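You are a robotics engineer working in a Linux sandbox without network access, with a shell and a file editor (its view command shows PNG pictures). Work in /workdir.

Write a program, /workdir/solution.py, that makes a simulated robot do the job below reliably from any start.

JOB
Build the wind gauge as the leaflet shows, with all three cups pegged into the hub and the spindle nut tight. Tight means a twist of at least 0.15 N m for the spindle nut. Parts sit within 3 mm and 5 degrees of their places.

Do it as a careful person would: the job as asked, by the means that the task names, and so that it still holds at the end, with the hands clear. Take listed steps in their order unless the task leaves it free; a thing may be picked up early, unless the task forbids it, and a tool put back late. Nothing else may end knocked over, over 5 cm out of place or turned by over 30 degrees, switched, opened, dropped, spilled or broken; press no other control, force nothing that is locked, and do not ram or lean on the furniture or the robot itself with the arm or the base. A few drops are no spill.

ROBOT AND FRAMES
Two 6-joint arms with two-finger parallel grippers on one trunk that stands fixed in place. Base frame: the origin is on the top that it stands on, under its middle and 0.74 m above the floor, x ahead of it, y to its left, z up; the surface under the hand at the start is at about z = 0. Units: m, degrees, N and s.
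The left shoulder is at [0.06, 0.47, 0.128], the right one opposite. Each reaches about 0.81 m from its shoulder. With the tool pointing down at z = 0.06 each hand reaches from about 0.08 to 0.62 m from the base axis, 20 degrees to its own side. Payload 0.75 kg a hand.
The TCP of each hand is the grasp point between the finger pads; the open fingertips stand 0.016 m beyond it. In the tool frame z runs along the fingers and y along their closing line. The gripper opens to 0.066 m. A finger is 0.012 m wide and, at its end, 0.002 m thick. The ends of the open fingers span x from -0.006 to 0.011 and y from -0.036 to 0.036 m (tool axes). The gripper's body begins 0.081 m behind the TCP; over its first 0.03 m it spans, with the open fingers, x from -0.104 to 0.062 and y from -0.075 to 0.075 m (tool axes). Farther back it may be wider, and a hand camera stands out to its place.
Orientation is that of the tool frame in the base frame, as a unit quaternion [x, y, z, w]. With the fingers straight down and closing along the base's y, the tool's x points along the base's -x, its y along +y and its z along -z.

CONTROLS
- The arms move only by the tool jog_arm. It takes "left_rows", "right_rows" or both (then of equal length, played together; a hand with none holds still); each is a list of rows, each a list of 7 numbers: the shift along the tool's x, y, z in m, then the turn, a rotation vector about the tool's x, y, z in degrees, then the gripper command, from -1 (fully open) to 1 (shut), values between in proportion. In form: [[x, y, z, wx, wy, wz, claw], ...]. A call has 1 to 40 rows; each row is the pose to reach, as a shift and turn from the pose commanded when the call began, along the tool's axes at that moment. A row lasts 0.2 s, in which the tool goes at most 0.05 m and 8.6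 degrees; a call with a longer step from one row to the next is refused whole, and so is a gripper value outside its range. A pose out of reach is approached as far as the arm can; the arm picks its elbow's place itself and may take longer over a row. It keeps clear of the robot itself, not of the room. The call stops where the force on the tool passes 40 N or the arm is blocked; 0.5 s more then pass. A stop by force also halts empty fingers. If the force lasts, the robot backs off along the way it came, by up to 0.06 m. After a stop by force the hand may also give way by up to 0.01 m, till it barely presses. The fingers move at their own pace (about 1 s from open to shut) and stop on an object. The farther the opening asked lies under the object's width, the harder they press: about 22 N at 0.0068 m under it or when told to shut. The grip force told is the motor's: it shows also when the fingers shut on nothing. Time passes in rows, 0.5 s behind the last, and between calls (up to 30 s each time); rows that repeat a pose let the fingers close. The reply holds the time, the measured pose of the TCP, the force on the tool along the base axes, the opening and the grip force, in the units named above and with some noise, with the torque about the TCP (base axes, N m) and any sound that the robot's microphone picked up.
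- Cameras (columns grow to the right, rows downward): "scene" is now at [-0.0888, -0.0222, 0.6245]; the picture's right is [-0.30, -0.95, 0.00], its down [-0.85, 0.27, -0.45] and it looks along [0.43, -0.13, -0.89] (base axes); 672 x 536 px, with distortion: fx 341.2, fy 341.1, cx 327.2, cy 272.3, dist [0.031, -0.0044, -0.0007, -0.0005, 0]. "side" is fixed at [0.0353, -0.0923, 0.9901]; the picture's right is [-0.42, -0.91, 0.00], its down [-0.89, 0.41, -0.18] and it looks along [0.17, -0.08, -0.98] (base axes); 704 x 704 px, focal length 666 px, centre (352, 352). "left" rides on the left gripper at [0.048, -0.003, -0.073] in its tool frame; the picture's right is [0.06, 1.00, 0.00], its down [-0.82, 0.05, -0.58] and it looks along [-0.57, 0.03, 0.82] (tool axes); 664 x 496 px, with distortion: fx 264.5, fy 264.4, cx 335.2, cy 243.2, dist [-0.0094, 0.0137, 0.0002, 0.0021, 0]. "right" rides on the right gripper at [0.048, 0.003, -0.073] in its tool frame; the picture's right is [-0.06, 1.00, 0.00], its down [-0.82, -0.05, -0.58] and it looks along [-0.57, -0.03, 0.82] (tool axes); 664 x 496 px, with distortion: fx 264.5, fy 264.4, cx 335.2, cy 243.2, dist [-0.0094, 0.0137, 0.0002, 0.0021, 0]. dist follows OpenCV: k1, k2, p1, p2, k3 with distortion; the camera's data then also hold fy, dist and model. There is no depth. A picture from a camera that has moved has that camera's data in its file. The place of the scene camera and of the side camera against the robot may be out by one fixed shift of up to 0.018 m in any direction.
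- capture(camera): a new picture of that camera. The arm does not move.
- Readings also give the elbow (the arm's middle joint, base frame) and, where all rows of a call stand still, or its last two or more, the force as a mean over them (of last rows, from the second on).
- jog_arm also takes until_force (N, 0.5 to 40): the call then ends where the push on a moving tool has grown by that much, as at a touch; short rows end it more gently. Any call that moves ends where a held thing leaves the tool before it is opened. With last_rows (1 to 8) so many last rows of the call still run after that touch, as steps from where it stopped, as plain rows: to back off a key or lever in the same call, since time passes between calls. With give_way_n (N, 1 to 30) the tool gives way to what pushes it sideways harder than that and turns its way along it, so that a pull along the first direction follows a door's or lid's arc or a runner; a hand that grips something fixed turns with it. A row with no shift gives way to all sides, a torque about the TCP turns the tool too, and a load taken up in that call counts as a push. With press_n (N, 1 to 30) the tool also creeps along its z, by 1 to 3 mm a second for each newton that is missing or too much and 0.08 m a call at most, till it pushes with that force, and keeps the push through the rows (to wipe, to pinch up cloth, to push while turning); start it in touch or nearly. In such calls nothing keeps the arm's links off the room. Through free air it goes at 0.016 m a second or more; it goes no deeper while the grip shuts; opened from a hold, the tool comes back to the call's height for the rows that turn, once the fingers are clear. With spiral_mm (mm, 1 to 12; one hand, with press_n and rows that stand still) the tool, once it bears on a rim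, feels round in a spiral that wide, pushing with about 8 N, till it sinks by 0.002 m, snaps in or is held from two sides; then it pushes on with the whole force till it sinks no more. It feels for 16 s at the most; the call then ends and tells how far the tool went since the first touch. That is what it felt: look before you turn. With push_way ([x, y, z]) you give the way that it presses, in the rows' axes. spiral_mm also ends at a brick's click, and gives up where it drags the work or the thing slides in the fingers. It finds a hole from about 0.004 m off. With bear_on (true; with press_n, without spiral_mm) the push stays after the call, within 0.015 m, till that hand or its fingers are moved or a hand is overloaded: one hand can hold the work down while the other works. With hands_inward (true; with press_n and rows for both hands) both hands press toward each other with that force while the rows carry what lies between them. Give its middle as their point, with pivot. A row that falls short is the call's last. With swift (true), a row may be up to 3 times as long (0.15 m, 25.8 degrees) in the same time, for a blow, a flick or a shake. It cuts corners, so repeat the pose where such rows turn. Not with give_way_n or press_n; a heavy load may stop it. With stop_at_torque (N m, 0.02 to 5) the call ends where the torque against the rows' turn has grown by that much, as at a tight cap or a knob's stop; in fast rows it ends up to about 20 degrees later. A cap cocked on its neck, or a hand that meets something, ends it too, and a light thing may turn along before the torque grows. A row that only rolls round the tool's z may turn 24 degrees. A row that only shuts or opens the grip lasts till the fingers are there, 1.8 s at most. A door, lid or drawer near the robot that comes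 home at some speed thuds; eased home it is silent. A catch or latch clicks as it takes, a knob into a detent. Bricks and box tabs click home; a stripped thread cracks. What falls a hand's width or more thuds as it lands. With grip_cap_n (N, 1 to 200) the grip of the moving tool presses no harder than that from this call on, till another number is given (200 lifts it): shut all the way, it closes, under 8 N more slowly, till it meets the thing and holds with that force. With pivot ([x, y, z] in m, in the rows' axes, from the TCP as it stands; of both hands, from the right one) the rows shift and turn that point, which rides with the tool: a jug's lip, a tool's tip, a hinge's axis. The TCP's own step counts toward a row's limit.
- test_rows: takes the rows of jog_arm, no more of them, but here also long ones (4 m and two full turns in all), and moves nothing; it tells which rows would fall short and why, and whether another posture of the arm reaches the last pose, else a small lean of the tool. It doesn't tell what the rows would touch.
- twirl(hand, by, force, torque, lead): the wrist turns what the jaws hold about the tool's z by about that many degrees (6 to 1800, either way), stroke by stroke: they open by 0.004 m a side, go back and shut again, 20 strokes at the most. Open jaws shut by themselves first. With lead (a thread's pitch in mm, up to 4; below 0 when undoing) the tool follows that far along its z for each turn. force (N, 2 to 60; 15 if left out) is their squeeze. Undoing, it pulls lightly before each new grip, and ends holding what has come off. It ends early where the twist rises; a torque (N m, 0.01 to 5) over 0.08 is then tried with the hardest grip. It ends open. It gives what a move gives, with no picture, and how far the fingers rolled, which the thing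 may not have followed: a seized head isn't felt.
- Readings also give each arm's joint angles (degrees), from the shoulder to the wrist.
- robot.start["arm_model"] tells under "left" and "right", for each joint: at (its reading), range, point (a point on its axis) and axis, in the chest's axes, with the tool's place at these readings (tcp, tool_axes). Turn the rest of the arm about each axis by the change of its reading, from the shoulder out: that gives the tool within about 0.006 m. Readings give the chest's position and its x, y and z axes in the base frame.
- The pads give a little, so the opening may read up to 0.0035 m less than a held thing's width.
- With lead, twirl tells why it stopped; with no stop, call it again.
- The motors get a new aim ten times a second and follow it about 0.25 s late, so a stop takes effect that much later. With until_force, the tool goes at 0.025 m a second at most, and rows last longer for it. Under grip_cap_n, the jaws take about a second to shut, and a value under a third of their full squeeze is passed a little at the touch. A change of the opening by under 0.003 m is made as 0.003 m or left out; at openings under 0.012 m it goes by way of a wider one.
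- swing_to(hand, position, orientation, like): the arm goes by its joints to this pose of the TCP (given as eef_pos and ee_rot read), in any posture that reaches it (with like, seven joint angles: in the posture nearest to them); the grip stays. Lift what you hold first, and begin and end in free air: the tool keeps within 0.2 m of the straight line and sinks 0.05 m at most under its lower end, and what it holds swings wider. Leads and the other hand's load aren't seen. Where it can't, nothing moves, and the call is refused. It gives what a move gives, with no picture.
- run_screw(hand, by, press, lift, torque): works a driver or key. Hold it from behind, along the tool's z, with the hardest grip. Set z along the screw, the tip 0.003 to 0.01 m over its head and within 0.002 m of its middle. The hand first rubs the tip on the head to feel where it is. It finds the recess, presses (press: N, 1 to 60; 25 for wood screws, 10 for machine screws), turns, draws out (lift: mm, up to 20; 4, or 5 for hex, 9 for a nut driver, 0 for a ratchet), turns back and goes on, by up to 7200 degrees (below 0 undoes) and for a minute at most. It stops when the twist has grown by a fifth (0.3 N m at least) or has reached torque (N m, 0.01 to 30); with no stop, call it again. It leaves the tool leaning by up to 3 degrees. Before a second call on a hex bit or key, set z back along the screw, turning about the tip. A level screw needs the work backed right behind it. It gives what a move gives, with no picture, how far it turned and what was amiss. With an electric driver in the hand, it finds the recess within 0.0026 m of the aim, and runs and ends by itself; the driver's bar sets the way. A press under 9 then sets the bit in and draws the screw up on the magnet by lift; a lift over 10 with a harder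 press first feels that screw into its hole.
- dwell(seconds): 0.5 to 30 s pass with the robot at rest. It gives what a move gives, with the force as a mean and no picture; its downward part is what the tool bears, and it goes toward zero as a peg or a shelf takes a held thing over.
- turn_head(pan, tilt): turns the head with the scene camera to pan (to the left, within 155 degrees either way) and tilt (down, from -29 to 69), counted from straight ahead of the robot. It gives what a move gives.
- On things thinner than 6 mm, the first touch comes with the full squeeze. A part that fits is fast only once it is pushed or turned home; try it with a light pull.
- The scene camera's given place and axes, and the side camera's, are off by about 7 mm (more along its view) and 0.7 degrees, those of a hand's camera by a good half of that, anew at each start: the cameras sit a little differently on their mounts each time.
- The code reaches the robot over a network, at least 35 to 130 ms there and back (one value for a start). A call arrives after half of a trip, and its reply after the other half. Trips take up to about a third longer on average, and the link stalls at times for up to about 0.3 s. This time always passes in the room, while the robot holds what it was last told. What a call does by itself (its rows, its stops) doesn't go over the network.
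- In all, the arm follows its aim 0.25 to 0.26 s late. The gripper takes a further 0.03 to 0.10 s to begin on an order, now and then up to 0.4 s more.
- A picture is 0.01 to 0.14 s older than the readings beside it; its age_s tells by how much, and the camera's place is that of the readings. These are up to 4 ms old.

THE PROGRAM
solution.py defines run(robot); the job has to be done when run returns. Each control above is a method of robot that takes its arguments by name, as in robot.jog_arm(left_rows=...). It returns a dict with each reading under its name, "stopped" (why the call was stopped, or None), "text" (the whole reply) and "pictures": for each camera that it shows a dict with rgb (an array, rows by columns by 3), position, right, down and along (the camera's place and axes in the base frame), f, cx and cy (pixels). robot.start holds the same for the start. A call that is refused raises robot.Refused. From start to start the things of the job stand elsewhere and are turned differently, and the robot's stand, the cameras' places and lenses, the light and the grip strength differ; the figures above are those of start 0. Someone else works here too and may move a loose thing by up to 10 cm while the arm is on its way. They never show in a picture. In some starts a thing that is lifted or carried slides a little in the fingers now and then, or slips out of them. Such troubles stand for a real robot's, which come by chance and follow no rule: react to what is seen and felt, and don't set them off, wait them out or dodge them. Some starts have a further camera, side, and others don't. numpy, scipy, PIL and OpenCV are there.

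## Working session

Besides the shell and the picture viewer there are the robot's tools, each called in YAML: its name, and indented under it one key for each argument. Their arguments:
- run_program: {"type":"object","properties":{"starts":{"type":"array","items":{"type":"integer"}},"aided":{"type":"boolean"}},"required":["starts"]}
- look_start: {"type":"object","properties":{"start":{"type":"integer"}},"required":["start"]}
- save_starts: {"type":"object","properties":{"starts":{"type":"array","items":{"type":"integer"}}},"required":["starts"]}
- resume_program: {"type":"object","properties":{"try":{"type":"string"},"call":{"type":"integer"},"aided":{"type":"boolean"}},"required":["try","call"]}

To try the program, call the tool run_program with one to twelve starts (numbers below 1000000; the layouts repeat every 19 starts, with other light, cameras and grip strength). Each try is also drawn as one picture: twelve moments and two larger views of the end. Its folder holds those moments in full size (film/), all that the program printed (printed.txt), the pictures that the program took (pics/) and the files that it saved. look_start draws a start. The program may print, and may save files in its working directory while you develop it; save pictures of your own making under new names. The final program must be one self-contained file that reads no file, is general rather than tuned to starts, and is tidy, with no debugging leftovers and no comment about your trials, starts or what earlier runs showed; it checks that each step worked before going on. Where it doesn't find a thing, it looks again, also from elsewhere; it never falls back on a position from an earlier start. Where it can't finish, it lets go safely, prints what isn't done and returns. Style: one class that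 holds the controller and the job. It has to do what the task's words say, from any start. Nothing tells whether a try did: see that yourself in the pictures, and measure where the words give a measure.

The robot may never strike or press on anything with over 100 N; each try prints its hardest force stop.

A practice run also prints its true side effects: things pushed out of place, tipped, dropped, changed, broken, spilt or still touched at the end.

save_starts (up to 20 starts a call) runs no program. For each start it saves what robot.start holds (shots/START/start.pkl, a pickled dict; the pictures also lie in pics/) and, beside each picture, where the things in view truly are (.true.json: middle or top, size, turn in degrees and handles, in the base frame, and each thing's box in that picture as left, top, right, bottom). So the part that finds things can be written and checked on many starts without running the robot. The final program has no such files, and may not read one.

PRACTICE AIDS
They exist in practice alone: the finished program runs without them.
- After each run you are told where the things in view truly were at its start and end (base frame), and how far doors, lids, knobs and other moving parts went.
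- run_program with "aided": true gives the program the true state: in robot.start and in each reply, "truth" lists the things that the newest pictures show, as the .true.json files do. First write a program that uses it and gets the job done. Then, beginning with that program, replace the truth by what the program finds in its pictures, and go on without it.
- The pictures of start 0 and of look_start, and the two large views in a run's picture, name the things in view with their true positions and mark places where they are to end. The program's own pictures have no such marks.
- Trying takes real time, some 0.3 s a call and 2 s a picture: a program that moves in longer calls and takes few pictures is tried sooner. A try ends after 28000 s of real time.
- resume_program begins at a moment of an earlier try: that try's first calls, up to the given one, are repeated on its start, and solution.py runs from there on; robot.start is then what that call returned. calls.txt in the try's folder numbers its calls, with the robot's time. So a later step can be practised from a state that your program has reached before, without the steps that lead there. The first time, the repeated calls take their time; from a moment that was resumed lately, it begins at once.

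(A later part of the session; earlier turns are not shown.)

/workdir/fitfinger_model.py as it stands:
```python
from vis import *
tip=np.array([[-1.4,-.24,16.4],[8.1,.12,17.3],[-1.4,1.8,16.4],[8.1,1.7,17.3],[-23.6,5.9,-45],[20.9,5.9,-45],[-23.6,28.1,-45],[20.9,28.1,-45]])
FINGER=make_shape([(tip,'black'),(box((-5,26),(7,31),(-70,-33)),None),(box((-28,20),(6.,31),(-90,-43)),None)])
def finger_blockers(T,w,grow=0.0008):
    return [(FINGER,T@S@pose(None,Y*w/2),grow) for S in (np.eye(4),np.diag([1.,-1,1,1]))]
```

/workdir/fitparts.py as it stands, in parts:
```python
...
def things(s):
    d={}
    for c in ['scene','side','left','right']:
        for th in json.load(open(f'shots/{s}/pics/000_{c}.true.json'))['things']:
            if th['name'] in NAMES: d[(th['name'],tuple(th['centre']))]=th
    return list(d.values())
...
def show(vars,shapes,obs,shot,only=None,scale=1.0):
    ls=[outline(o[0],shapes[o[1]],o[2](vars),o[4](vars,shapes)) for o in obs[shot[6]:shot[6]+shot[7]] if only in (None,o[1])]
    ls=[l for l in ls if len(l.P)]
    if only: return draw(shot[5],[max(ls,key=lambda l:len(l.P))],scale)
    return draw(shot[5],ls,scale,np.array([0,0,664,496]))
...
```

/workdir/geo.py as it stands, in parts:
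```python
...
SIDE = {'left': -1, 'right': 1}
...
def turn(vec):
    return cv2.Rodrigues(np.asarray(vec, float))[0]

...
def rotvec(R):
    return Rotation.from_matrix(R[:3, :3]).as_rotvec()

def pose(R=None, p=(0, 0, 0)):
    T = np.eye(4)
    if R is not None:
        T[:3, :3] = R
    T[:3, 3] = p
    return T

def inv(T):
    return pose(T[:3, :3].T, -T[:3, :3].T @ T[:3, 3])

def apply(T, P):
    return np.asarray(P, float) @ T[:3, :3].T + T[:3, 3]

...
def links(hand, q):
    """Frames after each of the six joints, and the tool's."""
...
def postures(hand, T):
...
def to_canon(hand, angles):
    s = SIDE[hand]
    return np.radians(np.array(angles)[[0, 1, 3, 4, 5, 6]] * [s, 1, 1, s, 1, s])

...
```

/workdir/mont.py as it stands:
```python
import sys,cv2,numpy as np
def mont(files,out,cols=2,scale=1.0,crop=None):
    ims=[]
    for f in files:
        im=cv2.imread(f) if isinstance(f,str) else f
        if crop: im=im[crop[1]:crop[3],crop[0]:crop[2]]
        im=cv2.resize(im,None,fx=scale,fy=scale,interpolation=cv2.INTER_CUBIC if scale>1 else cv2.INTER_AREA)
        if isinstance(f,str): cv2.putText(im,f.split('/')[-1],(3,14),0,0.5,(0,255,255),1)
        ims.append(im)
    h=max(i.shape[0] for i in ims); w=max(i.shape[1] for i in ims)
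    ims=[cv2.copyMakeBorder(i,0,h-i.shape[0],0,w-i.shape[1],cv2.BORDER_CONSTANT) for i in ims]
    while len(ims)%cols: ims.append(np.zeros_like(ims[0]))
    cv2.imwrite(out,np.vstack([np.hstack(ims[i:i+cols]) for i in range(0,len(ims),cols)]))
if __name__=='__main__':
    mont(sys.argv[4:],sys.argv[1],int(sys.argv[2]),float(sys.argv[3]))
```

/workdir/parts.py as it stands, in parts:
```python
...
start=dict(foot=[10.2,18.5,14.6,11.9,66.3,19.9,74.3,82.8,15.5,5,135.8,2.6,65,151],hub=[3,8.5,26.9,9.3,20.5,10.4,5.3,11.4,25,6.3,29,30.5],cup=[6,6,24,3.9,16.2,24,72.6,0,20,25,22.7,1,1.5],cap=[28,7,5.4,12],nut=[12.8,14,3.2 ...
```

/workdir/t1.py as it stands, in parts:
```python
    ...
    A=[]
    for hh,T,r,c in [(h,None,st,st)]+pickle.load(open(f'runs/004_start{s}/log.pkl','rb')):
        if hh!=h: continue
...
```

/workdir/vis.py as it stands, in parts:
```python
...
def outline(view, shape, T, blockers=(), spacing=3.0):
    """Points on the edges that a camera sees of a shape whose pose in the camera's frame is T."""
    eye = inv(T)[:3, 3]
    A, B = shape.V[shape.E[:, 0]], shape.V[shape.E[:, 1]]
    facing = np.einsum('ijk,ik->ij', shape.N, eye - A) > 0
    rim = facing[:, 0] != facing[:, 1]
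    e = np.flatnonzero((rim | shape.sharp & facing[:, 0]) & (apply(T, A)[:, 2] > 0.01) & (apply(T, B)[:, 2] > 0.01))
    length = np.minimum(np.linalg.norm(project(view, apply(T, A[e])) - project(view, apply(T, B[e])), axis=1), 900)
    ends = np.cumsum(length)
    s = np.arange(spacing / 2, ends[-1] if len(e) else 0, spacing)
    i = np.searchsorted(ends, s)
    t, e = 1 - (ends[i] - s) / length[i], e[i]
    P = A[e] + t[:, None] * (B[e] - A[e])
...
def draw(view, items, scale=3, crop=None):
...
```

```bash
cd /workdir && cat fitfinger.py; ls shots/0 shots/0/pics; cat shots/0/pics/*scene*.true.json | head -80
```

```text
from ba import *
import pickle
from mont import mont
np.set_printoptions(precision=2,suppress=True,linewidth=200)
M=pickle.load(open('mount.pkl','rb'))
def finger(p):
    a,b,zt,t,c,i,d,o,y0,y1,z1=p
    tip=np.array([[-a,y1,z1],[b,y0,zt],[-a,y1+2,z1],[b,y0+t,zt],[-c,i,-45],[d,i,-45],[-c,o,-45],[d,o,-45]])
    return tip
def b1(p): return [(finger(p),'black'),(box((-5,27),(7,31),(-70,-33)),None),(box((-30,20),(6.,31),(-70,-43)),None)],[]
def b2(p): return [(a*[1,-1,1],c) for a,c in b1(p)[0]],[]
def both(p): return b1(p)[0]+[(a+[0,-200,0],c) for a,c in b2(p)[0]],[]
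vars={'f':np.array([3.5,7,17,0.7,27,7,18,26,0.,0,17])}; sig={'f':np.array([3,3,3,1,5,3,5,5,1,1,3])}
builders={'f':b1}
obs=[];views=[]
MIR=np.diag([1.,-1,1,1])
def add(v,key,h,w):
    if key not in vars:
        vars[key]=np.zeros(6); sig[key]=np.array([.004]*3+[.006]*3)
    for S in (np.eye(4),MIR):
        obs.append((v,'f',lambda V,key=key,h=h,w=w,S=S: inv(M[h]@se(V[key]))@S@pose(None,Y*w/2),[key],None))
for s in range(19):
    st=pickle.load(open(f'shots/{s}/start.pkl','rb'))
    for h in SIDE: add(make_view(st['pictures'][h]),(s,h),h,0.066)
for s in (0,4):
    for h,_,r,c in pickle.load(open(f'runs/005_start{s}/log.pkl','rb')):
        if r[h+'_grip_width']>0.005: add(make_view(c['pictures'][h]),(s,h),h,r[h+'_grip_width'])
fs=sig.pop('f')
old=pickle.load(open('fingerfit.pkl','rb'))
for k in vars:
    if k!='f': vars[k]=old[k].copy()
adjust(vars,sig,obs,builders,[30,20,12])
sig['f']=fs
mean={k:np.zeros(6) for k in vars}; mean['f']=vars['f'].copy()
st,shapes=adjust(vars,sig,obs,builders,[20,12,8,5,3,3,2,2,2,2],mean=mean,inner=0)
print(vars['f'])
A=np.array([vars[k] for k in vars if k!='f']); print(A.mean(0)*[1e3,1e3,1e3,57,57,57],A.std(0)*[1e3,1e3,1e3,57,57,57],np.abs(A).max(0)*[1e3,1e3,1e3,57,57,57])
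print(st[:76,1].reshape(-1,2).mean(1))
pickle.dump(vars,open('fingerfit.pkl','wb'))
mont([draw(obs[i][0],[outline(obs[i][0],shapes['f'],obs[j][2](vars)) for j in (i,i+1)],1.2,np.array([0,120,664,496])) for i in (0,16,78,90)],'v/a.png',2)
shots/0:
pics
start.pkl

shots/0/pics:
000_left.json
000_left.png
000_left.true.json
000_right.json
000_right.png
000_right.true.json
000_scene.json
000_scene.png
000_scene.true.json
000_side.json
000_side.png
000_side.true.json
{"time_s": 0.0, "things": [{"name": "ball bearing", "centre": [0.23, -0.413, 0.007], "size": [0.03, 0.03, 0.014], "yaw": 104.0, "tilt": 0, "foot_top_z": [0.0, 0.014], "box": [452, 221, 469, 237]}, {"name": "rotor hub", "centre": [0.312, -0.266, 0.024], "size": [0.058, 0.058, 0.031], "yaw": -89.0, "tilt": 0, "foot_top_z": [0.008, 0.039], "box": [370, 201, 398, 226]}, {"name": "wind cup", "centre": [0.129, -0.029, 0.009], "size": [0.104, 0.031, 0.05], "yaw": -35.0, "tilt": 90, "foot_top_z": [-0.018, 0.037], "box": [282, 293, 319, 347]}, {"name": "wind cup", "centre": [0.318, 0.162, 0.033], "size": [0.104, 0.031, 0.05], "yaw": -91.0, "tilt": 1, "foot_top_z": [0.007, 0.059], "box": [155, 243, 210, 263]}, {"name": "wind cup", "centre": [0.231, 0.132, 0.017], "size": [0.104, 0.031, 0.05], "yaw": -99.0, "tilt": 90, "foot_top_z": [-0.01, 0.045], "box": [178, 277, 231, 302]}, {"name": "rain cap", "centre": [0.309, -0.184, 0.012], "size": [0.056, 0.056, 0.012], "yaw": 102.0, "tilt": 12, "foot_top_z": [-0.001, 0.024], "box": [336, 213, 362, 237]}, {"name": "spindle nut", "centre": [0.162, -0.112, 0.007], "size": [0.026, 0.026, 0.014], "yaw": -138.0, "tilt": 0, "foot_top_z": [0.0, 0.014], "box": [331, 286, 345, 300]}, {"name": "wind gauge foot", "centre": [0.337, -0.05, 0.076], "size": [0.13, 0.13, 0.151], "yaw": -90.0, "tilt":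 0, "foot_top_z": [0.0, 0.151], "box": [256, 185, 317, 258]}, {"name": "wind gauge cup board", "centre": [0.316, 0.168, 0.015], "size": [0.16, 0.3, 0.029], "yaw": -91.0, "tilt": 0, "foot_top_z": [0.0, 0.029], "box": [141, 199, 238, 346]}, {"name": "wind gauge leaflet", "centre": [0.603, -0.064, 0.133], "size": [0.42, 0.193, 0.265], "yaw": -91.0, "tilt": 0, "foot_top_z": [0.0, 0.265], "box": [120, -4, 358, 193]}, {"name": "wind gauge hub board", "centre": [0.317, -0.276, 0.012], "size": [0.16, 0.3, 0.024], "yaw": -89.0, "tilt": 0, "foot_top_z": [0.0, 0.024], "box": [331, 157, 451, 281]}]}
```

```bash
cd /workdir && cat > t6.py <<'E'
from geo import *
import pickle
from scipy.optimize import least_squares
np.set_printoptions(precision=2,suppress=True,linewidth=200)
data=pickle.load(open('camerr.pkl','rb'))
d=data[0]; print({k:v for k,v in d[3].items() if k.startswith('right') or k in('clock','stopped')}); print(d[3]['text'][:300])
h,T,r,c=pickle.load(open('runs/004_start0/log.pkl','rb'))[0]
print({k:v for k,v in c['pictures'][h].items() if k!='rgb'}, c.keys())
for s in (0,4,5):
  for h in SIDE:
    D=[d for d in data if d[0]==s and d[2]==h and d[6]>200 and d[7]>0.7]
    Q=[to_canon(h,d[3][h+'_joint angles']) for d in D]
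    for src in ('pic','read','joint'):
      Ts=[d[4] if src=='pic' else pose(Rotation.from_quat(d[3][h+'_ee_rot']).as_matrix(),d[3][h+'_eef_pos']) if src=='read' else links(h,q)[-1] for d,q in zip(D,Q)]
      def res(x):
        out=[]
        for d,q,T in zip(D,Q,Ts):
            P=T@inv(links(h,q)[-1])@links(h,q+np.radians(x[:6]))[-1]@pose(turn(np.radians(x[9:12])),x[6:9]*1e-3)
            out.append(np.r_[1000*(d[5]-P)[:3,3],np.degrees(rotvec(d[5][:3,:3]@P[:3,:3].T))*4])
        return np.r_[np.ravel(out),x[:6]*0.1,x[6:9]*0.3,x[9:]*2]
      f=least_squares(res,np.zeros(12),loss='soft_l1')
      r=f.fun[:-12].reshape(-1,6)*[1,1,1,.25,.25,.25]
      print(s,h,src,len(D),f.x,'res',np.sqrt((r**2).mean(0)))
E
python3 t6.py
```

```text
{'stopped': None, 'clock': 6.5, 'right_eef_pos': [0.337, -0.0517, 0.1904], 'right_ee_rot': [-0.001, 1.0, -0.01, -0.007], 'right_contact_force': [-8.4, -13.1, -5.0], 'right_mean force': [-8.74, -13.79, -5.33], 'right_torque': [0.16, -0.04, 0.13], 'right_grip_width': 0.066, 'right_grasp_force': 0.1, 'right_joint angles': [56.5, 31.9, 0.0, 50.7, 0.1, 98.8, 56.3], 'right_elbow': [0.1749, -0.296, 0.351]}
clock: 6.5
left_eef_pos: [0.3006, 0.4489, 0.2457]
left_ee_rot: [0.001, 1.0, 0.0, -0.01]
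left_contact_force: [6.0, -1.7, 3.4]
left_mean force: [5.89, -2.11, 3.63]
left_torque: [-0.04, 0.14, 0.13]
left_grip_width: 0.066
left_grasp_force: 0.0
left_joint angles: [5.0, -21.5, 0.0, 108.3, 0.1, 94.2, 4.8]

{'position': array([ 0.29, -0.05,  0.26]), 'right': array([ 0.06,  1.  , -0.02]), 'down': array([ 0.82, -0.04,  0.57]), 'along': array([ 0.56, -0.05, -0.82]), 'f': 264.5, 'cx': 335.2, 'cy': 243.2, 'fy': 264.4, 'dist': array([-0.01,  0.01,  0.  ,  0.  ,  0.  ]), 'model': 'radial', 'age_s': 0.043} dict_keys(['stopped', 'text', 'taken', 'truth', 'pictures'])
0 left pic 14 [ 0.61  0.33 -0.25 -0.6   1.11  0.56  0.17  0.41 -0.65  0.22 -0.14  0.  ] res [0.4  0.4  0.38 0.11 0.17 0.1 ]
0 left read 14 [ 0.64  0.29 -0.12 -0.56  1.03  0.49  0.27  0.42 -0.86  0.18 -0.14  0.  ] res [0.47 0.38 0.38 0.09 0.16 0.1 ]
0 left joint 14 [ 0.64  0.32 -0.13 -0.54  1.01  0.42  0.3   0.36 -0.92  0.2  -0.16  0.  ] res [0.48 0.34 0.43 0.11 0.15 0.08]
0 right pic 27 [-0.13  0.31  0.03 -0.47  0.83  0.33 -0.12 -0.5  -1.07  0.02 -0.11  0.  ] res [0.74 0.62 0.55 0.07 0.1  0.08]
0 right read 27 [-0.14  0.56 -0.27 -0.5   0.82  0.22 -0.03 -0.34 -1.43  0.01 -0.09  0.  ] res [0.68 0.75 0.59 0.08 0.12 0.08]
0 right joint 27 [-0.14  0.54 -0.27 -0.48  0.82  0.28 -0.07 -0.4  -1.34  0.02 -0.11  0.  ] res [0.7  0.79 0.64 0.08 0.11 0.1 ]
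4 left pic 10 [-0.88  0.64 -0.39  2.78  0.14  1.1   0.11 -0.38 -0.05  0.38  0.03  0.  ] res [0.39 0.48 0.61 0.06 0.09 0.06]
4 left read 10 [-0.89  0.63 -0.3   2.8   0.18  1.14  0.22 -0.47 -0.27  0.35  0.05  0.  ] res [0.29 0.35 0.57 0.06 0.08 0.07]
4 left joint 10 [-0.89  0.63 -0.3   2.8   0.14  1.08  0.12 -0.36 -0.43  0.37  0.03  0.  ] res [0.41 0.4  0.67 0.08 0.07 0.07]
4 right pic 19 [ 0.23  0.07 -0.08 -0.94  0.25  0.62  0.38 -0.2  -0.85 -0.03 -0.18  0.  ] res [0.24 0.19 0.26 0.06 0.1  0.04]
4 right read 19 [ 0.27  0.24 -0.26 -0.84  0.19  0.66  0.42  0.02 -1.05 -0.07 -0.16  0.  ] res [0.35 0.28 0.47 0.09 0.09 0.04]
4 right joint 19 [ 0.26  0.25 -0.26 -0.85  0.18  0.7   0.21  0.02 -1.13 -0.06 -0.19  0.  ] res [0.35 0.38 0.57 0.08 0.1  0.04]
5 left pic 11 [-0.37  0.54 -1.04  2.29  1.95  2.62  0.1   0.56 -0.06  0.39  0.03  0.01] res [0.57 0.41 0.83 0.11 0.29 0.23]
5 left read 11 [-0.33  0.55 -1.    2.24  1.88  2.75  0.12  0.7  -0.25  0.38  0.02  0.01] res [0.69 0.46 0.85 0.14 0.36 0.28]
5 left joint 11 [-0.35  0.59 -1.03  2.3   1.85  2.67  0.28  0.63 -0.4   0.43  0.    0.01] res [0.65 0.59 1.06 0.13 0.35 0.25]
5 right pic 18 [ 1.33  0.79 -0.57 -3.33  0.36  3.65 -0.33  0.46 -1.05 -0.12  0.04  0.01] res [0.52 0.52 0.67 0.07 0.07 0.04]
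5 right read 18 [ 1.17  0.8  -0.56 -3.32  0.39  3.56 -0.13  0.18 -1.12 -0.1   0.1   0.01] res [0.35 0.49 0.67 0.08 0.07 0.07]
5 right joint 18 [ 1.17  0.83 -0.65 -3.31  0.48  3.6  -0.17  0.15 -0.77 -0.12  0.02  0.01] res [0.37 0.38 0.71 0.1  0.09 0.04]
```

```bash
cd /workdir && cat > t7.py <<'E'
from geo import *
import pickle
np.set_printoptions(precision=2,suppress=True,linewidth=200)
AX=[2,1,1,2,1,2]
def grav(h,q):
    L=links(h,q)
    masses=[(1,[0.02,0,0.2],0.8),(2,[0,0,0.11],0.32),(3,[0,0,0.25],0.41),(4,[0,0,0.04],0.12),(5,[-0.01,0,0.09],0.55)]
    tau=np.zeros(6)
    for i,c,m in masses:
        p=apply(L[i],c)
        for j in range(i+1): tau[j]+=np.cross(p-L[j][:3,3],[0,0,9.81*m])@L[j][:3,AX[j]]
    return tau
import matplotlib; matplotlib.use('Agg'); import matplotlib.pyplot as plt
fig,ax=plt.subplots(2,3,figsize=(15,9))
for s,mk in zip((0,4,5),'os^'):
    last={}
    for h,T,r,c in pickle.load(open(f'runs/004_start{s}/log.pkl','rb')):
        q=to_canon(h,r[h+'_joint angles'])
        ps=postures(h,T)
        if not ps: continue
        cq=min(ps,key=lambda p:np.abs(p-q).sum())
        if h in last:
            d=np.degrees(cq-last[h]); g=grav(h,q)
            for j in range(6):
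                if abs(d[j])>2: ax.flat[j].plot(g[j] if j else d[j],np.degrees(cq-q)[j],mk,color='r' if d[j]>0 else 'b',mfc='none' if h=='left' else None,ms=4)
        last[h]=q
plt.tight_layout(); plt.savefig('v/a.png',dpi=80)
E
python3 t7.py 2>&1 | tail -3
```

```text
    import matplotlib; matplotlib.use('Agg'); import matplotlib.pyplot as plt
    ^^^^^^^^^^^^^^^^^
ModuleNotFoundError: No module named 'matplotlib'
```

```bash
cd /workdir && python3 - <<'E'
s=open('t7.py').read()
s=s[:s.index('import matplotlib')]
s+='''
for s in (0,4,5):
  for hh in SIDE:
    last=None; rows=[]
    for h,T,r,c in pickle.load(open(f'runs/004_start{s}/log.pkl','rb')):
        if h!=hh: continue
        q=to_canon(h,r[h+'_joint angles'])
        ps=postures(h,T)
        if not ps: continue
        cq=min(ps,key=lambda p:np.abs(p-q).sum())
        if last is not None: rows.append((np.degrees(cq-last),grav(h,q),np.degrees(cq-q)))
        last=q
    R=np.array(rows); out=[]
    for j in range(6):
        m=np.abs(R[:,0,j])>3; sg=np.sign(R[m,0,j]); g=R[m,1,j]; l=R[m,2,j]
        A=np.column_stack([sg,g]) if j in(1,2,3,4) else sg[:,None]
        x=np.linalg.lstsq(A,l,rcond=None)[0]; out.append(f'j{j} {x} r{np.std(l-A@x):.2f}')
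    print(s,hh,' | '.join(out))
print(R[:,1].min(0),R[:,1].max(0))
'''
open('t7.py','w').write(s)
E
python3 t7.py
```

```text
0 left j0 [0.28] r0.10 | j1 [0.59 0.16] r0.07 | j2 [0.39 0.18] r0.16 | j3 [-0.01  4.03] r0.09 | j4 [0.07 0.37] r0.22 | j5 [0.33] r0.20
0 right j0 [0.19] r0.21 | j1 [0.57 0.17] r0.09 | j2 [0.4  0.17] r0.10 | j3 [-0.05  2.22] r0.23 | j4 [0.14 0.28] r0.15 | j5 [0.23] r0.21
4 left j0 [0.16] r0.07 | j1 [0.62 0.17] r0.08 | j2 [0.49 0.16] r0.15 | j3 [ 0.04 -0.7 ] r0.26 | j4 [0.19 0.66] r0.12 | j5 [0.3] r0.17
4 right j0 [0.24] r0.21 | j1 [0.5  0.16] r0.20 | j2 [0.5  0.17] r0.14 | j3 [-0.02  3.08] r0.14 | j4 [ 0.18 -0.27] r0.10 | j5 [0.37] r0.21
5 left j0 [0.25] r0.08 | j1 [0.52 0.17] r0.08 | j2 [0.42 0.18] r0.09 | j3 [0.24 1.64] r0.21 | j4 [0.1  0.37] r0.09 | j5 [0.29] r0.19
5 right j0 [0.19] r0.12 | j1 [0.5  0.15] r0.15 | j2 [0.42 0.19] r0.09 | j3 [0.1  1.42] r0.08 | j4 [ 0.17 -0.01] r0.10 | j5 [0.31] r0.19
[ 0.   -7.12 -3.36 -0.07 -0.53 -0.05] [ 0.   -1.07 -1.84  0.19  0.12  0.05]
```

```bash
mkdir -p /workdir/src && cd /workdir/src && cat > a_geometry.py <<'E'
"""Builds the wind gauge: bearing, hub, three cups, rain cap and nut on the foot's spindle.

The hand cameras first calibrate both arms against the foot. Every part is then found by fitting its
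outline to pictures: on the table, again in the fingers, and once more where it has been put.
"""
from types import SimpleNamespace as Record

import cv2
import numpy as np
from scipy.optimize import least_squares
from scipy.spatial import ConvexHull
from scipy.spatial.transform import Rotation

# ---------------------------------------------------------------- poses and arm kinematics

X, Y, Z = np.eye(3)
MM, DEG = 1e-3, np.pi / 180
SIDE = {'left': -1, 'right': 1}
UPPER_ARM, FOREARM, HAND = np.array([0.0595, 0, 0.3]), 0.3, 0.1997
AXES = (Z, Y, Y, Z, Y, Z)
LIMITS = DEG * np.array([[-172, 172], [-100, 68], [4, 174], [-172, 172], [-102, 123], [-172, 172]])
MASSES = ((1, (0.02, 0, 0.2), 0.8), (2, (0, 0, 0.11), 0.32), (3, (0, 0, 0.25), 0.41),
          (4, (0, 0, 0.04), 0.12), (5, (-0.01, 0, 0.09), 0.55))
GIVE = DEG * np.array([0.4, 0.17, 0.17, 2.5, 0.4, 3.0])  # of each joint, per N m
FRICTION = DEG * np.array([0.24, 0.55, 0.43, 0.1, 0.14, 0.3])  # the lead that a joint needs to move


def unit(v):
    v = np.asarray(v, float)
    return v / np.maximum(np.linalg.norm(v, axis=-1, keepdims=True), 1e-12)


def norm(v):
    return np.linalg.norm(v, axis=-1)


def turn(vector):
    return cv2.Rodrigues(np.asarray(vector, float))[0]


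def about(axis, degrees):
    return turn(np.asarray(axis, float) * degrees * DEG)


def rotvec(R):
    return Rotation.from_matrix(R[:3, :3]).as_rotvec()


def pose(R=None, p=(0, 0, 0)):
    T = np.eye(4)
    if R is not None:
        T[:3, :3] = R
    T[:3, 3] = p
    return T


def shift(p):
    return pose(None, p)


def nudge(x):
    """The pose for a shift and a rotation vector."""
    return pose(turn(x[3:6]), x[:3])


def inv(T):
    return pose(T[:3, :3].T, -T[:3, :3].T @ T[:3, 3])


def apply(T, P):
    return np.asarray(P, float) @ T[:3, :3].T + T[:3, 3]


def gap(A, B):
    """The shift and turn from pose A to pose B, in base axes."""
    return np.r_[B[:3, 3] - A[:3, 3], rotvec(B[:3, :3] @ A[:3, :3].T)]


def moved(T, x):
    return pose(turn(x[3:6]) @ T[:3, :3], T[:3, 3] + x[:3])


def angle(a, b):
    return np.degrees(np.arccos(np.clip(unit(a) @ unit(b), -1, 1)))


def heading(v):
    return np.degrees(np.arctan2(v[1], v[0]))


def down(yaw=0, lean=0):
    """A tool that points down; its camera is on the side away from yaw, and lean tips the fingers toward yaw."""
    return about(Z, yaw) @ about(Y, -lean) @ np.diag([-1., 1, -1])


def shoulder(hand):
    return np.array([0.06, -0.47 * SIDE[hand], 0.128])


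def links(hand, q):
    """The frame after each of the six joints, and the tool's."""
    frames, T = [], np.eye(4)
    for axis, a, step in zip(AXES, q, (shoulder(hand), 0 * Z, UPPER_ARM, 0 * Z, FOREARM * Z, 0 * Z)):
        T = T @ pose(turn(axis * a), step)
        frames.append(T)
    return frames + [T @ shift(HAND * Z)]


def tool_at(hand, q):
    return links(hand, q)[-1]


def jacobian(frames, point):
    axes = np.array([T[:3, :3] @ axis for T, axis in zip(frames, AXES)])
    return np.vstack([np.cross(axes, [point - T[:3, 3] for T in frames[:6]]).T, axes.T])


def postures(hand, T):
    """All joint angles, elbow up, that put the tool at T."""
    wrist = T[:3, 3] - HAND * T[:3, 2] - shoulder(hand)
    a, d = norm(UPPER_ARM), norm(wrist)
    if not 0.1 < d < a + FOREARM - 0.002:
        return []
    bend = np.arccos((d * d - a * a - FOREARM ** 2) / (2 * a * FOREARM))
    crook = np.arctan2(UPPER_ARM[0], UPPER_ARM[2])
    q0 = np.arctan2(wrist[1], wrist[0])
    q1 = np.arctan2(norm(wrist[:2]), wrist[2]) - np.arctan2(FOREARM * np.sin(bend), a + FOREARM * np.cos(bend)) - crook
    q2 = bend + crook
    W = (turn(Z * q0) @ turn(Y * (q1 + q2))).T @ T[:3, :3]
    both = [np.array([q0, q1, q2, np.arctan2(s * W[1, 2], s * W[0, 2]), s * np.arccos(np.clip(W[2, 2], -1, 1)),
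                      np.arctan2(s * W[2, 1], -s * W[2, 0])]) for s in (1, -1)]
    return [q for q in both if np.all(q > LIMITS[:, 0]) and np.all(q < LIMITS[:, 1])]


def posture_near(hand, T, q):
    return min(postures(hand, T), key=lambda p: np.abs(p - q).sum(), default=None)


def sag(hand, q):
    """How far each joint's command has to lead for it to bear the arm's weight."""
    frames = links(hand, q)
    torque = np.zeros(6)
    for last, centre, mass in MASSES:
        torque[:last + 1] += 9.81 * mass * jacobian(frames, apply(frames[last], centre))[2, :last + 1]
    return GIVE * torque


def mirror(hand):
    """The signs between an arm's readings and the joint angles used here."""
    return np.array([SIDE[hand], 1, 1, SIDE[hand], 1, SIDE[hand]])
E
cat > b_shapes.py <<'E'
# ---------------------------------------------------------------- shapes (given in mm)


def ring(r, z, n=48):
    a = (np.arange(n) + 0.5) * 2 * np.pi / n
    r = r / np.sqrt(np.cos(np.pi / n))
    return np.column_stack([r * np.cos(a), r * np.sin(a), np.full(n, float(z))])


def lathe(*profile, n=48):
    return np.vstack([ring(r, z, n) for r, z in profile])


def box(xs, ys, zs):
    return np.array([[x, y, z] for x in xs for y in ys for z in zs], float)


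def make_shape(colour, solids, marks=()):
    """solids: (corners, colour) of convex pieces; marks: (loop, normal of its face, colour within or '')."""
    corners, edges, normals, sharp, colours, planes = [], [], [], [], [], []
    for points, paint in solids:
        first = sum(map(len, corners))
        hull = ConvexHull(points * MM)
        n = hull.equations[:, :3]
        planes.append(np.unique(hull.equations.round(6), axis=0))
        corners.append(points)
        for i, (face, others) in enumerate(zip(hull.simplices, hull.neighbors)):
            for j, k in enumerate(others):
                if paint and k > i and n[i] @ n[k] < 0.99999:
                    edges.append(np.delete(face, j) + first)
                    normals.append((n[i], n[k]))
                    sharp.append(n[i] @ n[k] < 0.8)
                    colours.append(paint)
    for loop, normal, paint in marks:
        first = sum(map(len, corners))
        corners.append(loop)
        for i in range(len(loop)):
            edges.append((first + i, first + (i + 1) % len(loop)))
            normals.append((normal, normal))
            sharp.append(True)
            colours.append(paint)
    V, E = np.vstack(corners) * MM, np.array(edges)
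    along = np.vstack([np.linspace(a, b, 2 + int(norm(b - a) / (6 * MM))) for a, b in V[E]])
    cloud = along[np.unique((along / (5 * MM)).round(), axis=0, return_index=True)[1]]
    return Record(colour=colour, V=V, E=E, N=np.array(normals, float), sharp=np.array(sharp), colours=np.array(colours),
                  planes=planes, cloud=cloud, middle=(V.min(0) + V.max(0)) / 2)


def in_bowl(points):
    return points @ about(X, -90).T + [72.6, 0, 20.9]


THIRDS = [about(Z, a) for a in (0, 120, 240)]
MOUTH = box((11.6, 24.8), (-6.3, 6.3), (20.3,))[[0, 2, 3, 1]]
BOWL = lathe(*[(25 * np.cos(a), -25 * np.sin(a)) for a in np.arange(10) * np.pi / 19.5], n=40)
SHAPES = {
    'foot': make_shape('green', [(lathe((65, 0), (65, 10.3), (18.6, 19.1), n=72), 'green'),
                                 (lathe((14.6, 19.1), (11.9, 66.3), n=32), 'green'),
                                 (lathe((11.9, 66.3), (19.9, 74.4), (19.9, 82.9)), 'green'),
                                 (lathe((5, 78), (5, 135.7), n=24), 'steel'),
                                 (lathe((2.7, 135.7), (2.7, 151), n=16), 'steel')], [(ring(15.4, 82.9), Z, '')]),
    'bearing': make_shape('red', [(lathe((15, 0), (15, 13.8), n=32), 'steel')],
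                          [(ring(7.7, 13.8, 32)[::-1], Z, 'red'), (ring(12.6, 13.8, 32), Z, 'red')]),
    'hub': make_shape('black', [(lathe((28.9, 0), (28.9, 2.8)), 'black'), (lathe((10.4, 2.8), (10.4, 30.3), n=32), 'black')]
                      + [(box((8.4, 26.9), (-9.3, 9.3), (2.8, 20.3)) @ R.T, 'black') for R in THIRDS],
                      [(ring(5.25, 30.3, 24), Z, '')] + [(MOUTH @ R.T, Z, '') for R in THIRDS]),
    'cup': make_shape('red', [(np.vstack([box((-6, 6), (-6, 6), (1.4, 24.7)), box((-4.5, 4.5), (-4.5, 4.5), (0,))]), 'red'),
                              (box((6, 48.6), (-3.8, 3.8), (17.3, 24.5)), 'red'), (in_bowl(BOWL), 'red')],
                      [(in_bowl(ring(22.7, 0, 40)), Y, '')]),
    'cap': make_shape('white', [(lathe((28, 0), (28, 7.8), (8.2, 11.8)), 'white')], [(ring(5.15, 11.8, 24)[::-1], Z, '')]),
    'nut': make_shape('black', [(lathe((12.8, 0), (12.8, 13.5), n=32), 'black')], [(ring(3.2, 13.5, 16), Z, '')]),
}
FINGER = make_shape('black', [
    (np.vstack([[[-1.4, -0.2, 15.7], [8.1, 0.1, 16.6], [-1.4, 1.8, 15.7], [8.1, 1.7, 16.6]],
                box((-23.6, 20.9), (5.9, 28.1), (-45.7,))]), 'black'),
    (box((-5, 26), (7, 31), (-70, -33)), ''), (box((-28, 20), (6, 31), (-90, -43)), '')])
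BODY = make_shape('black', [(box((-45, 62), (-75, 75), (-200, -81)), 'black'), (box((25, 85), (-25, 25), (-115, -55)), 'black')])


def fingers(opening):
    """The poses of both fingers in the tool's frame."""
    return [np.diag([1., s, 1, 1]) @ shift(Y * opening / 2) for s in (1, -1)]


def distance(shape, P):
    """About how far points lie outside a shape."""
    return np.min([(P @ planes[:, :3].T + planes[:, 3]).max(1) for planes in shape.planes], axis=0)


def hits(shape, eye, P, grow=0.0, upto=1.0):
    """Which of the sight lines from the eye to the points pass through the shape."""
    out = np.zeros(len(P), bool)
    for planes in shape.planes:
        rate = (P - eye) @ planes[:, :3].T
        t = (grow - planes[:, :3] @ eye - planes[:, 3]) / np.where(np.abs(rate) < 1e-12, 1e-12, rate)
        out |= np.where(rate < 0, t, 0).max(1, initial=0) < np.where(rate >= 0, t, upto).min(1, initial=upto)
    return out
E
cat > c_vision.py <<'E'
# ---------------------------------------------------------------- pictures


def soft(x, at, width):
    return 1 / (1 + np.exp(np.clip((at - x) / width, -30, 30)))


def likeness(rgb, colour):
    """From 0 to 1: how much each pixel looks like the colour."""
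    r, g, b = np.moveaxis(np.log(np.maximum(rgb, 0) + 6), -1, 0)
    top = rgb.max(-1)
    if colour == 'red':
        return soft(r - g - 0.7 * (g - b), 0.27, 0.04)
    if colour == 'green':
        return soft(g - r, 0.08, 0.04) * soft(g - b, 0.02, 0.03)
    if colour == 'white':
        return soft(b - r, -0.4, 0.04) * soft(top, 95, 8) * soft(r - g, -0.12, 0.03)
    return soft(-top, -80, 8) * soft(b - r, -0.45, 0.06) * soft(r - g, -0.2, 0.04)


def camera_pose(picture):
    axes = np.column_stack([picture['right'], picture['down'], picture['along']])
    return pose(Rotation.from_matrix(axes).as_matrix(), picture['position'])


def make_view(picture):
    """A picture with its lens and place; its colours are balanced on the wooden table."""
    rgb = picture['rgb'].astype(np.float32)
    r, g, b = np.moveaxis(np.log(rgb + 6), -1, 0)
    wood = (r - g > 0.12) & (r - g < 0.5) & (g - b > 0.25) & (g - b < 0.7) & (rgb[..., 1] > 70)
    if wood.mean() > 0.03:
        rgb = rgb * (np.float32([168, 124, 80]) / np.median(rgb[wood], axis=0))
    K = np.array([[picture['f'], 0, picture['cx'] - 0.5], [0, picture.get('fy', picture['f']), picture['cy'] - 0.5], [0, 0, 1]])
    return Record(rgb=rgb, T=camera_pose(picture), K=K, dist=np.array(picture.get('dist', np.zeros(5)), float), blockers=[])


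def project(view, P):
    """Pixels of points in the camera's frame."""
    z = np.maximum(P[..., 2], 1e-4)
    x, y = P[..., 0] / z, P[..., 1] / z
    k1, k2, p1, p2, k3 = view.dist
    r2 = np.minimum(x * x + y * y, 3.0)
    k = 1 + r2 * (k1 + r2 * (k2 + r2 * k3))
    return np.stack([view.K[0, 0] * (x * k + 2 * p1 * x * y + p2 * (r2 + 2 * x * x)) + view.K[0, 2],
                     view.K[1, 1] * (y * k + p1 * (r2 + 2 * y * y) + 2 * p2 * x * y) + view.K[1, 2]], -1)


def on_level(view, uv, z):
    """The points at height z that pixels show."""
    xy = cv2.undistortPoints(np.asarray(uv, float).reshape(-1, 1, 2), view.K, view.dist).reshape(-1, 2)
    rays = np.column_stack([xy, np.ones(len(xy))]) @ view.T[:3, :3].T
    return view.T[:3, 3] + rays * ((z - view.T[2, 3]) / np.minimum(rays[:, 2:], -1e-3))


def sample(image, uv):
    uv = np.clip(uv, -5, 5000).astype(np.float32)
    return cv2.remap(image, uv[..., 0], uv[..., 1], cv2.INTER_LINEAR, borderMode=cv2.BORDER_REPLICATE)


def outline(view, shape, T, blockers=(), spacing=3.0):
    """Points on the edges that a camera sees of a shape at T, behind blockers; all poses in the camera's frame."""
    eye = inv(T)[:3, 3]
    A, B = shape.V[shape.E[:, 0]], shape.V[shape.E[:, 1]]
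    facing = np.einsum('ijk,ik->ij', shape.N, eye - A) > 0
    rim = facing[:, 0] != facing[:, 1]
    e = np.flatnonzero((rim | shape.sharp & facing[:, 0]) & (apply(T, A)[:, 2] > 0.01) & (apply(T, B)[:, 2] > 0.01))
    length = np.minimum(norm(project(view, apply(T, A[e])) - project(view, apply(T, B[e]))), 900)
    ends = np.cumsum(length)
    s = np.arange(spacing / 2, ends[-1] if len(e) else 0, spacing)
    i = np.searchsorted(ends, s)
    t, e = 1 - (ends[i] - s) / length[i], e[i]
    P = A[e] + t[:, None] * (B[e] - A[e])
    uv = project(view, apply(T, P))
    ok = (uv > 4).all(1) & (uv < np.array(view.rgb.shape[1::-1]) - 5).all(1) & ~hits(shape, eye, P, -1e-4)
    ok &= np.minimum(t, 1 - t) * length[i] > 1.5 * (length[i] > 12)
    for other, place in blockers:
        M = inv(place) @ T
        ok &= ~hits(other, apply(M, eye), apply(M, P - 1.2 * MM * unit(P - eye)), 0.8 * MM)
    e, P, uv = e[ok], P[ok], uv[ok]
    side = unit(np.cross(B[e] - A[e], P - eye))
    side *= np.where(np.sum(side * shape.N[e].sum(1), 1) * rim[e] < 0, -1, 1)[:, None]
    n = unit(project(view, apply(T, P + 1e-5 * unit(B[e] - A[e]))) - uv)[:, ::-1] * [1, -1]
    n *= np.sign(np.sum(n * (project(view, apply(T, P + 1e-5 * side)) - uv), 1))[:, None]
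    outer = rim[e] & ~hits(shape, eye, P + 2 * side * norm(P - eye)[:, None] / view.K[0, 0], upto=9.0)
    painted = np.all(shape.N[e, 0] == shape.N[e, 1], 1) & (shape.colours[e] != '')
    return Record(P=P, uv=uv, n=n, outer=outer | painted, colours=shape.colours[e])


def find_edges(view, line, reach):
    """How far along its normal each point of an outline finds an edge, and how clear that edge is."""
    s = np.arange(-reach - 3, reach + 3.1, 0.5)
    at = line.uv[:, None] + s[:, None] * line.n[:, None]
    c = np.mean([sample(view.rgb, at + k * line.n[:, None, ::-1] * [1, -1]) for k in (-1, 0, 1)], axis=0)
    step = sum(norm(np.roll(c, k, 1) - np.roll(c, -k, 1)) for k in (1, 2)) / 2
    fits = np.full(step.shape, 0.5)
    for colour in set(line.colours[line.outer]) - {'steel'}:
        m = line.outer & (line.colours == colour)
        like = likeness(c[m], colour)
        fits[m] = np.roll(like, 4, 1) * (1 - 0.8 * np.roll(like, -4, 1))
    peak = (step >= np.roll(step, 1, 1)) & (step > np.roll(step, -1, 1)) & (np.abs(s) <= reach) & (step > 5)
    clear = fits * peak * step / (step + 25)
    best = np.argmax(clear * np.exp(-0.7 * (s / reach) ** 2), 1).clip(1, len(s) - 2)
    rows = np.arange(len(best))
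    a, b, d = step[rows, best - 1], step[rows, best], step[rows, best + 1]
    return s[best] + 0.25 * np.clip((d - a) / np.maximum(2 * b - a - d, 1e-6), -1, 1), clear[rows, best]


def fit_edges(terms, spread, reaches):
    """Fits numbers x, which spread so much about zero, till outlines lie on edges.

    A term is (view, shape, pose in the camera's frame as a function of x, blockers).
    Gives x and, for each term, the share of its outline that found an edge and the outline's length.
    """
    x, prior = np.zeros(len(spread)), np.diag(1 / np.square(spread))
    for reach in reaches:
        rows, shares = [], []
        for view, shape, place, blockers in terms:
            line = outline(view, shape, place(x), blockers)
            if line.outer.sum() < 5:
                shares.append((0, 0))
                continue
            off, clear = find_edges(view, line, reach)
            J = [np.sum((project(view, apply(place(x + 1e-6 * e), line.P)) - line.uv) * line.n, 1) / 1e-6 for e in np.eye(len(x))]
            rows.append((np.transpose(J), off, clear * (line.outer | (reach < 2.6))))
            shares.append((np.mean(((np.abs(off) < 1.1) & (clear > 0.12))[line.outer]), line.outer.sum()))
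        if not rows:
            break
        J, off, clear = map(np.concatenate, zip(*rows))
        step = 0 * x
        for k in range(1, 6):
            w = clear / (1 + ((off - J @ step) / max(0.5, reach * 0.6 ** k)) ** 2) ** 2 / max(1, reach / 2) ** 2
            step = np.linalg.solve(prior + J.T @ (J * w[:, None]), J.T @ (w * off) - prior @ x)
        x = x + step
    return x, np.array(shares)


def colour_map(view, colour, blur):
    return cv2.GaussianBlur(likeness(view.rgb, colour).astype(np.float32), (0, 0), blur)


def contrasts(view, like, shape, T, shifts, blockers=(), depth=2.5):
    """For each shift of a shape at T (camera's frame): how much more of its colour is within its outline than around."""
    line = outline(view, shape, T, blockers)
    use = np.flatnonzero(line.outer & (line.colours == shape.colour))
    if len(use) < 6:
        return np.zeros(len(shifts))
    use = use[::1 + len(use) // 120]
    uv = project(view, apply(T, line.P[use]) + shifts[:, None])
    return np.mean(sample(like, uv - depth * line.n[use]) - sample(like, uv + depth * line.n[use]), 1)


def grid(*axes):
    return np.stack(np.meshgrid(*axes), -1).reshape(-1, len(axes)).astype(float)


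def span(reach, step):
    return np.arange(-round(reach / step), round(reach / step) + 1) * step
E
cd .. && cat > t8.py <<'E'
import pickle,time,sys
for f in ('a_geometry','b_shapes','c_vision'): exec(open(f'src/{f}.py').read())
np.set_printoptions(precision=2,suppress=True,linewidth=200)
from fitparts import things
def joints(r,h):
    q=DEG*np.delete(r[h+'_joint angles'],2)*mirror(h)
    T=pose(Rotation.from_quat(r[h+'_ee_rot']).as_matrix(),r[h+'_eef_pos'])
    F=links(h,q); w=np.r_[[1/(0.1*MM)]*3,[1/(0.05*DEG)]*3]
    A=np.vstack([jacobian(F,F[-1][:3,3])*w[:,None],np.eye(6)/(0.04*DEG)])
    return q+np.linalg.lstsq(A,np.r_[gap(F[-1],T)*w,np.zeros(6)],rcond=None)[0]
FF=pickle.load(open('fingerfit.pkl','rb'))
for s in (0,4,5):
    st=pickle.load(open(f'shots/{s}/start.pkl','rb'))
    log=pickle.load(open(f'runs/004_start{s}/log.pkl','rb'))
    foot=np.r_[[t for t in things(s) if 'foot' in t['name']][0]['centre'][:2],0]
    S=[];mounts={}
    for h in SIDE:
        t0=time.time()
        given=inv(tool_at(h,joints(st,h)))@camera_pose(st['pictures'][h])
        L=[(joints(r,h),make_view(c['pictures'][h])) for hh,T,r,c in log if hh==h]
        print(h,len(L),[np.round(np.degrees(q)).astype(int).tolist() for q,_ in L][::3])
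        shifts=grid(span(9,1.5),span(9,1.5),span(15,2.5))*MM
        sc=sum(contrasts(v,colour_map(v,'black',3),FINGER,inv(given)@F,shifts@given[:3,:3],depth=4) for _,v in L[:8:2] for F in fingers(0.066))
        m=shift(-shifts[np.argmax(sc)])@given
        x,sh=fit_edges([(v,FINGER,lambda x,F=F:inv(nudge(x)@m)@F,()) for _,v in L[:8:2] for F in fingers(0.066)],[4*MM]*3+[0.2*DEG]*3,[8,5,3,3,3])
        m=nudge(x)@m; mounts[h]=m
        print(s,h,'mount',gap(given,m)*[1e3,1e3,1e3,57,57,57],'old',given[:3,:3]@FF[(s,h)][:3]*1e3,sh[:,0],sc.max()/8,round(time.time()-t0,1))
        t0=time.time()
        for q,v in L:
            v.T=tool_at(h,q)@m; bl=[(FINGER,inv(m)@F) for F in fingers(0.066)]
            T=inv(v.T)@shift(foot+[0.008,-0.008,0])
            shifts=grid(span(40,4),span(40,4),span(16,8))*MM
            sc=contrasts(v,colour_map(v,'green',3),SHAPES['foot'],T,shifts,bl,4)
            T=shift(shifts[np.argmax(sc)])@T@shift(0.03*Z)
            x,sh=fit_edges([(v,SHAPES['foot'],lambda x:T@nudge(x)@shift(-0.03*Z),bl)],[0.01]*3+[0.1,0.1,1e-4],[12,8,5,3,2,2])
            if sh[0,0]>0.7 and sh[0,1]>150: S.append((h,q,T@nudge(x)))
        print(len(S),round((time.time()-t0)/len(L),2))
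    def res(x):
        out=[]
        for h,q,C in S:
            k=x[2:14] if h=='left' else x[14:26]
            P=tool_at(h,q+DEG*k[:6])@nudge(np.r_[k[6:9]*MM,k[9:12]*DEG])@mounts[h]@C
            out.append(np.r_[(P[:3,3]-foot-0.03*Z)/MM-[*x[:2],0],P[:2,2]/DEG*3])
        return np.r_[np.ravel(out),x[:2]*0.01,x[2:]*np.tile([.2]*6+[.5]*3+[2]*3,2)]
    f=least_squares(res,np.zeros(26),loss='soft_l1')
    print('foot',f.x[:2],'\n L',f.x[2:14],'\n R',f.x[14:],'\n res',np.sqrt((f.fun[:-26].reshape(-1,5)**2).mean(0))/[1,1,1,3,3])
E
python3 t8.py
```

```text
left 14 [[-49, 13, 80, 0, 88, 41], [-51, -7, 125, 0, 64, 20], [-61, 16, 88, 0, 69, -1], [-55, 14, 131, 7, -54, -94], [-71, 28, 112, -15, -50, 100]]
0 left mount [ 3.18 -2.92 -5.09  0.02  0.08 -0.04] old [ 3.18 -2.52 -4.07] [0.72 0.53 0.82 0.36 0.86 0.47 0.69 0.53] 0.50801647 0.6
8 0.08
right 21 [[56, 32, 51, 0, 99, 56], [57, 32, 50, 0, 99, -78], [57, 32, 50, 0, 99, 56], [69, 21, 87, 0, 73, 69], [39, 4, 111, 0, 66, -51], [54, 25, 65, -12, 108, -38], [51, 13, 141, -4, -63, 92]]
0 right mount [ 2.78  0.44 -3.67  0.28 -0.    0.14] old [ 1.78  1.62 -2.73] [0.99 0.96 0.89 0.99 0.77 0.79 0.99 0.95] 0.6108738 0.6
24 0.06
foot [ 2.58 -3.84] 
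 L [ 0.75  1.18 -1.47 -0.6   1.68  0.1   2.93 -0.79 -1.43  0.08 -0.61  0.  ] 
 R [-0.71  0.25  0.17 -0.39  0.72  0.58 -0.02  0.05 -0.15  0.08  0.03  0.01] 
 res [1.45 3.58 0.93 0.34 0.69]
left 15 [[-53, 21, 68, 0, 93, 37], [-57, 0, 117, 0, 65, 13], [-64, 25, 75, 1, 74, -4], [-66, 8, 99, 8, 31, -11], [-75, 9, 128, -21, -48, 104]]
4 left mount [-5.8   2.46 14.75  0.27 -0.03 -0.12] old [-7.33  2.95  6.18] [0.43 0.35 0.37 0.08 0.06 0.05 0.29 0.32] 0.3020291 0.5
6 0.07
right 21 [[53, 21, 68, 0, 92, 53], [53, 22, 67, 0, 92, -81], [53, 22, 67, 0, 93, 53], [67, 13, 100, 0, 69, 66], [32, -1, 117, 0, 64, -58], [51, 16, 78, -13, 103, -41], [43, 10, 148, -12, -67, 95]]
4 right mount [ 7.21 -0.34 -6.1   0.23 -0.04 -0.11] old [ 7.11  1.14 -5.44] [0.54 0.64 0.14 0.49 0.15 0.31 0.53 0.57] 0.43998435 0.5
20 0.06
foot [ 4.67 -3.1 ] 
 L [-0.24  0.95 -1.19  2.14  0.69  1.31  3.29 -1.48 -6.75 -0.08 -0.5   0.01] 
 R [-0.53  0.39 -0.23 -0.72  0.02  0.64  1.01  0.07 -1.66  0.19 -0.24  0.01] 
 res [1.68 5.04 1.47 0.33 0.66]
left 15 [[-54, 7, 88, 0, 86, 35], [-60, -13, 131, 0, 64, 10], [-67, 11, 94, 1, 67, -8], [-70, -4, 113, 15, 29, -20], [-83, 0, 141, -30, -54, 108]]
5 left mount [ 3.16 -3.54 -6.13  0.08  0.01  0.01] old [ 2.9  -3.13 -5.07] [0.58 0.52 0.97 0.   0.62 0.05 0.42 0.52] 0.4136532 0.4
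9 0.07
right 21 [[62, 25, 62, 0, 94, 61], [62, 25, 62, 0, 94, -73], [62, 25, 62, 0, 94, 61], [76, 18, 92, 0, 71, 75], [44, -2, 119, 0, 64, -46], [60, 18, 74, -10, 105, -32], [61, 10, 146, 7, -66, 87]]
5 right mount [-1.56 -1.02  3.01  0.04  0.1  -0.04] old [-2.33 -1.73  3.67] [0.99 0.84 0.95 0.95 0.65 0.91 0.99 0.83] 0.6219155 0.5
27 0.06
foot [ 9.9  -7.97] 
 L [ 0.3   2.39 -3.69  1.93  2.95  2.23  4.43 -1.09  0.4   0.12 -0.61  0.02] 
 R [-0.45  0.54 -0.23 -3.15  0.41  3.34  0.1  -0.24  0.29 -0.17  0.15  0.03] 
 res [1.38 2.76 1.07 0.28 0.54]
```

```bash
cd /workdir && cat > dev.py <<'E'
import pickle,time,sys,json
for f in ('a_geometry','b_shapes','c_vision'): exec(open(f'/workdir/src/{f}.py').read())
np.set_printoptions(precision=2,suppress=True,linewidth=200)
from mont import mont
from vis import draw
def joints(r,h):
    q=DEG*np.delete(r[h+'_joint angles'],2)*mirror(h)
    T=pose(Rotation.from_quat(r[h+'_ee_rot']).as_matrix(),r[h+'_eef_pos'])
    F=links(h,q); w=np.r_[[1/(0.1*MM)]*3,[1/(0.05*DEG)]*3]
    A=np.vstack([jacobian(F,F[-1][:3,3])*w[:,None],np.eye(6)/(0.04*DEG)])
    return q+np.linalg.lstsq(A,np.r_[gap(F[-1],T)*w,np.zeros(6)],rcond=None)[0]
U=np.array([1e3]*3+[57.3]*3)
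E
cat > t9.py <<'E'
from dev import *
ims=[]
for s,h in ((4,'left'),(4,'right'),(5,'left')):
    st=pickle.load(open(f'shots/{s}/start.pkl','rb'))
    log=pickle.load(open(f'runs/004_start{s}/log.pkl','rb'))
    given=inv(tool_at(h,joints(st,h)))@camera_pose(st['pictures'][h])
    L=[(joints(r,h),make_view(c['pictures'][h])) for hh,T,r,c in log if hh==h]
    shifts=grid(span(9,1.5),span(9,1.5),span(15,2.5))*MM
    sc=sum(contrasts(v,colour_map(v,'black',3),FINGER,inv(given)@F,shifts@given[:3,:3],depth=4) for _,v in L[:8:2] for F in fingers(0.066))
    m=shift(-shifts[np.argmax(sc)])@given
    x,sh=fit_edges([(v,FINGER,lambda x,F=F:inv(nudge(x)@m)@F,()) for _,v in L[:8:2] for F in fingers(0.066)],[4*MM]*3+[0.2*DEG]*3,[8,5,3,3,3])
    m=nudge(x)@m
    for _,v in L[2:6:2]: ims.append(draw(v,[outline(v,FINGER,inv(m)@F) for F in fingers(0.066)],1.2,np.array([0,120,664,496])))
mont(ims,'v/a.png',2)
E
python3 t9.py
```

```text
(no output)
```

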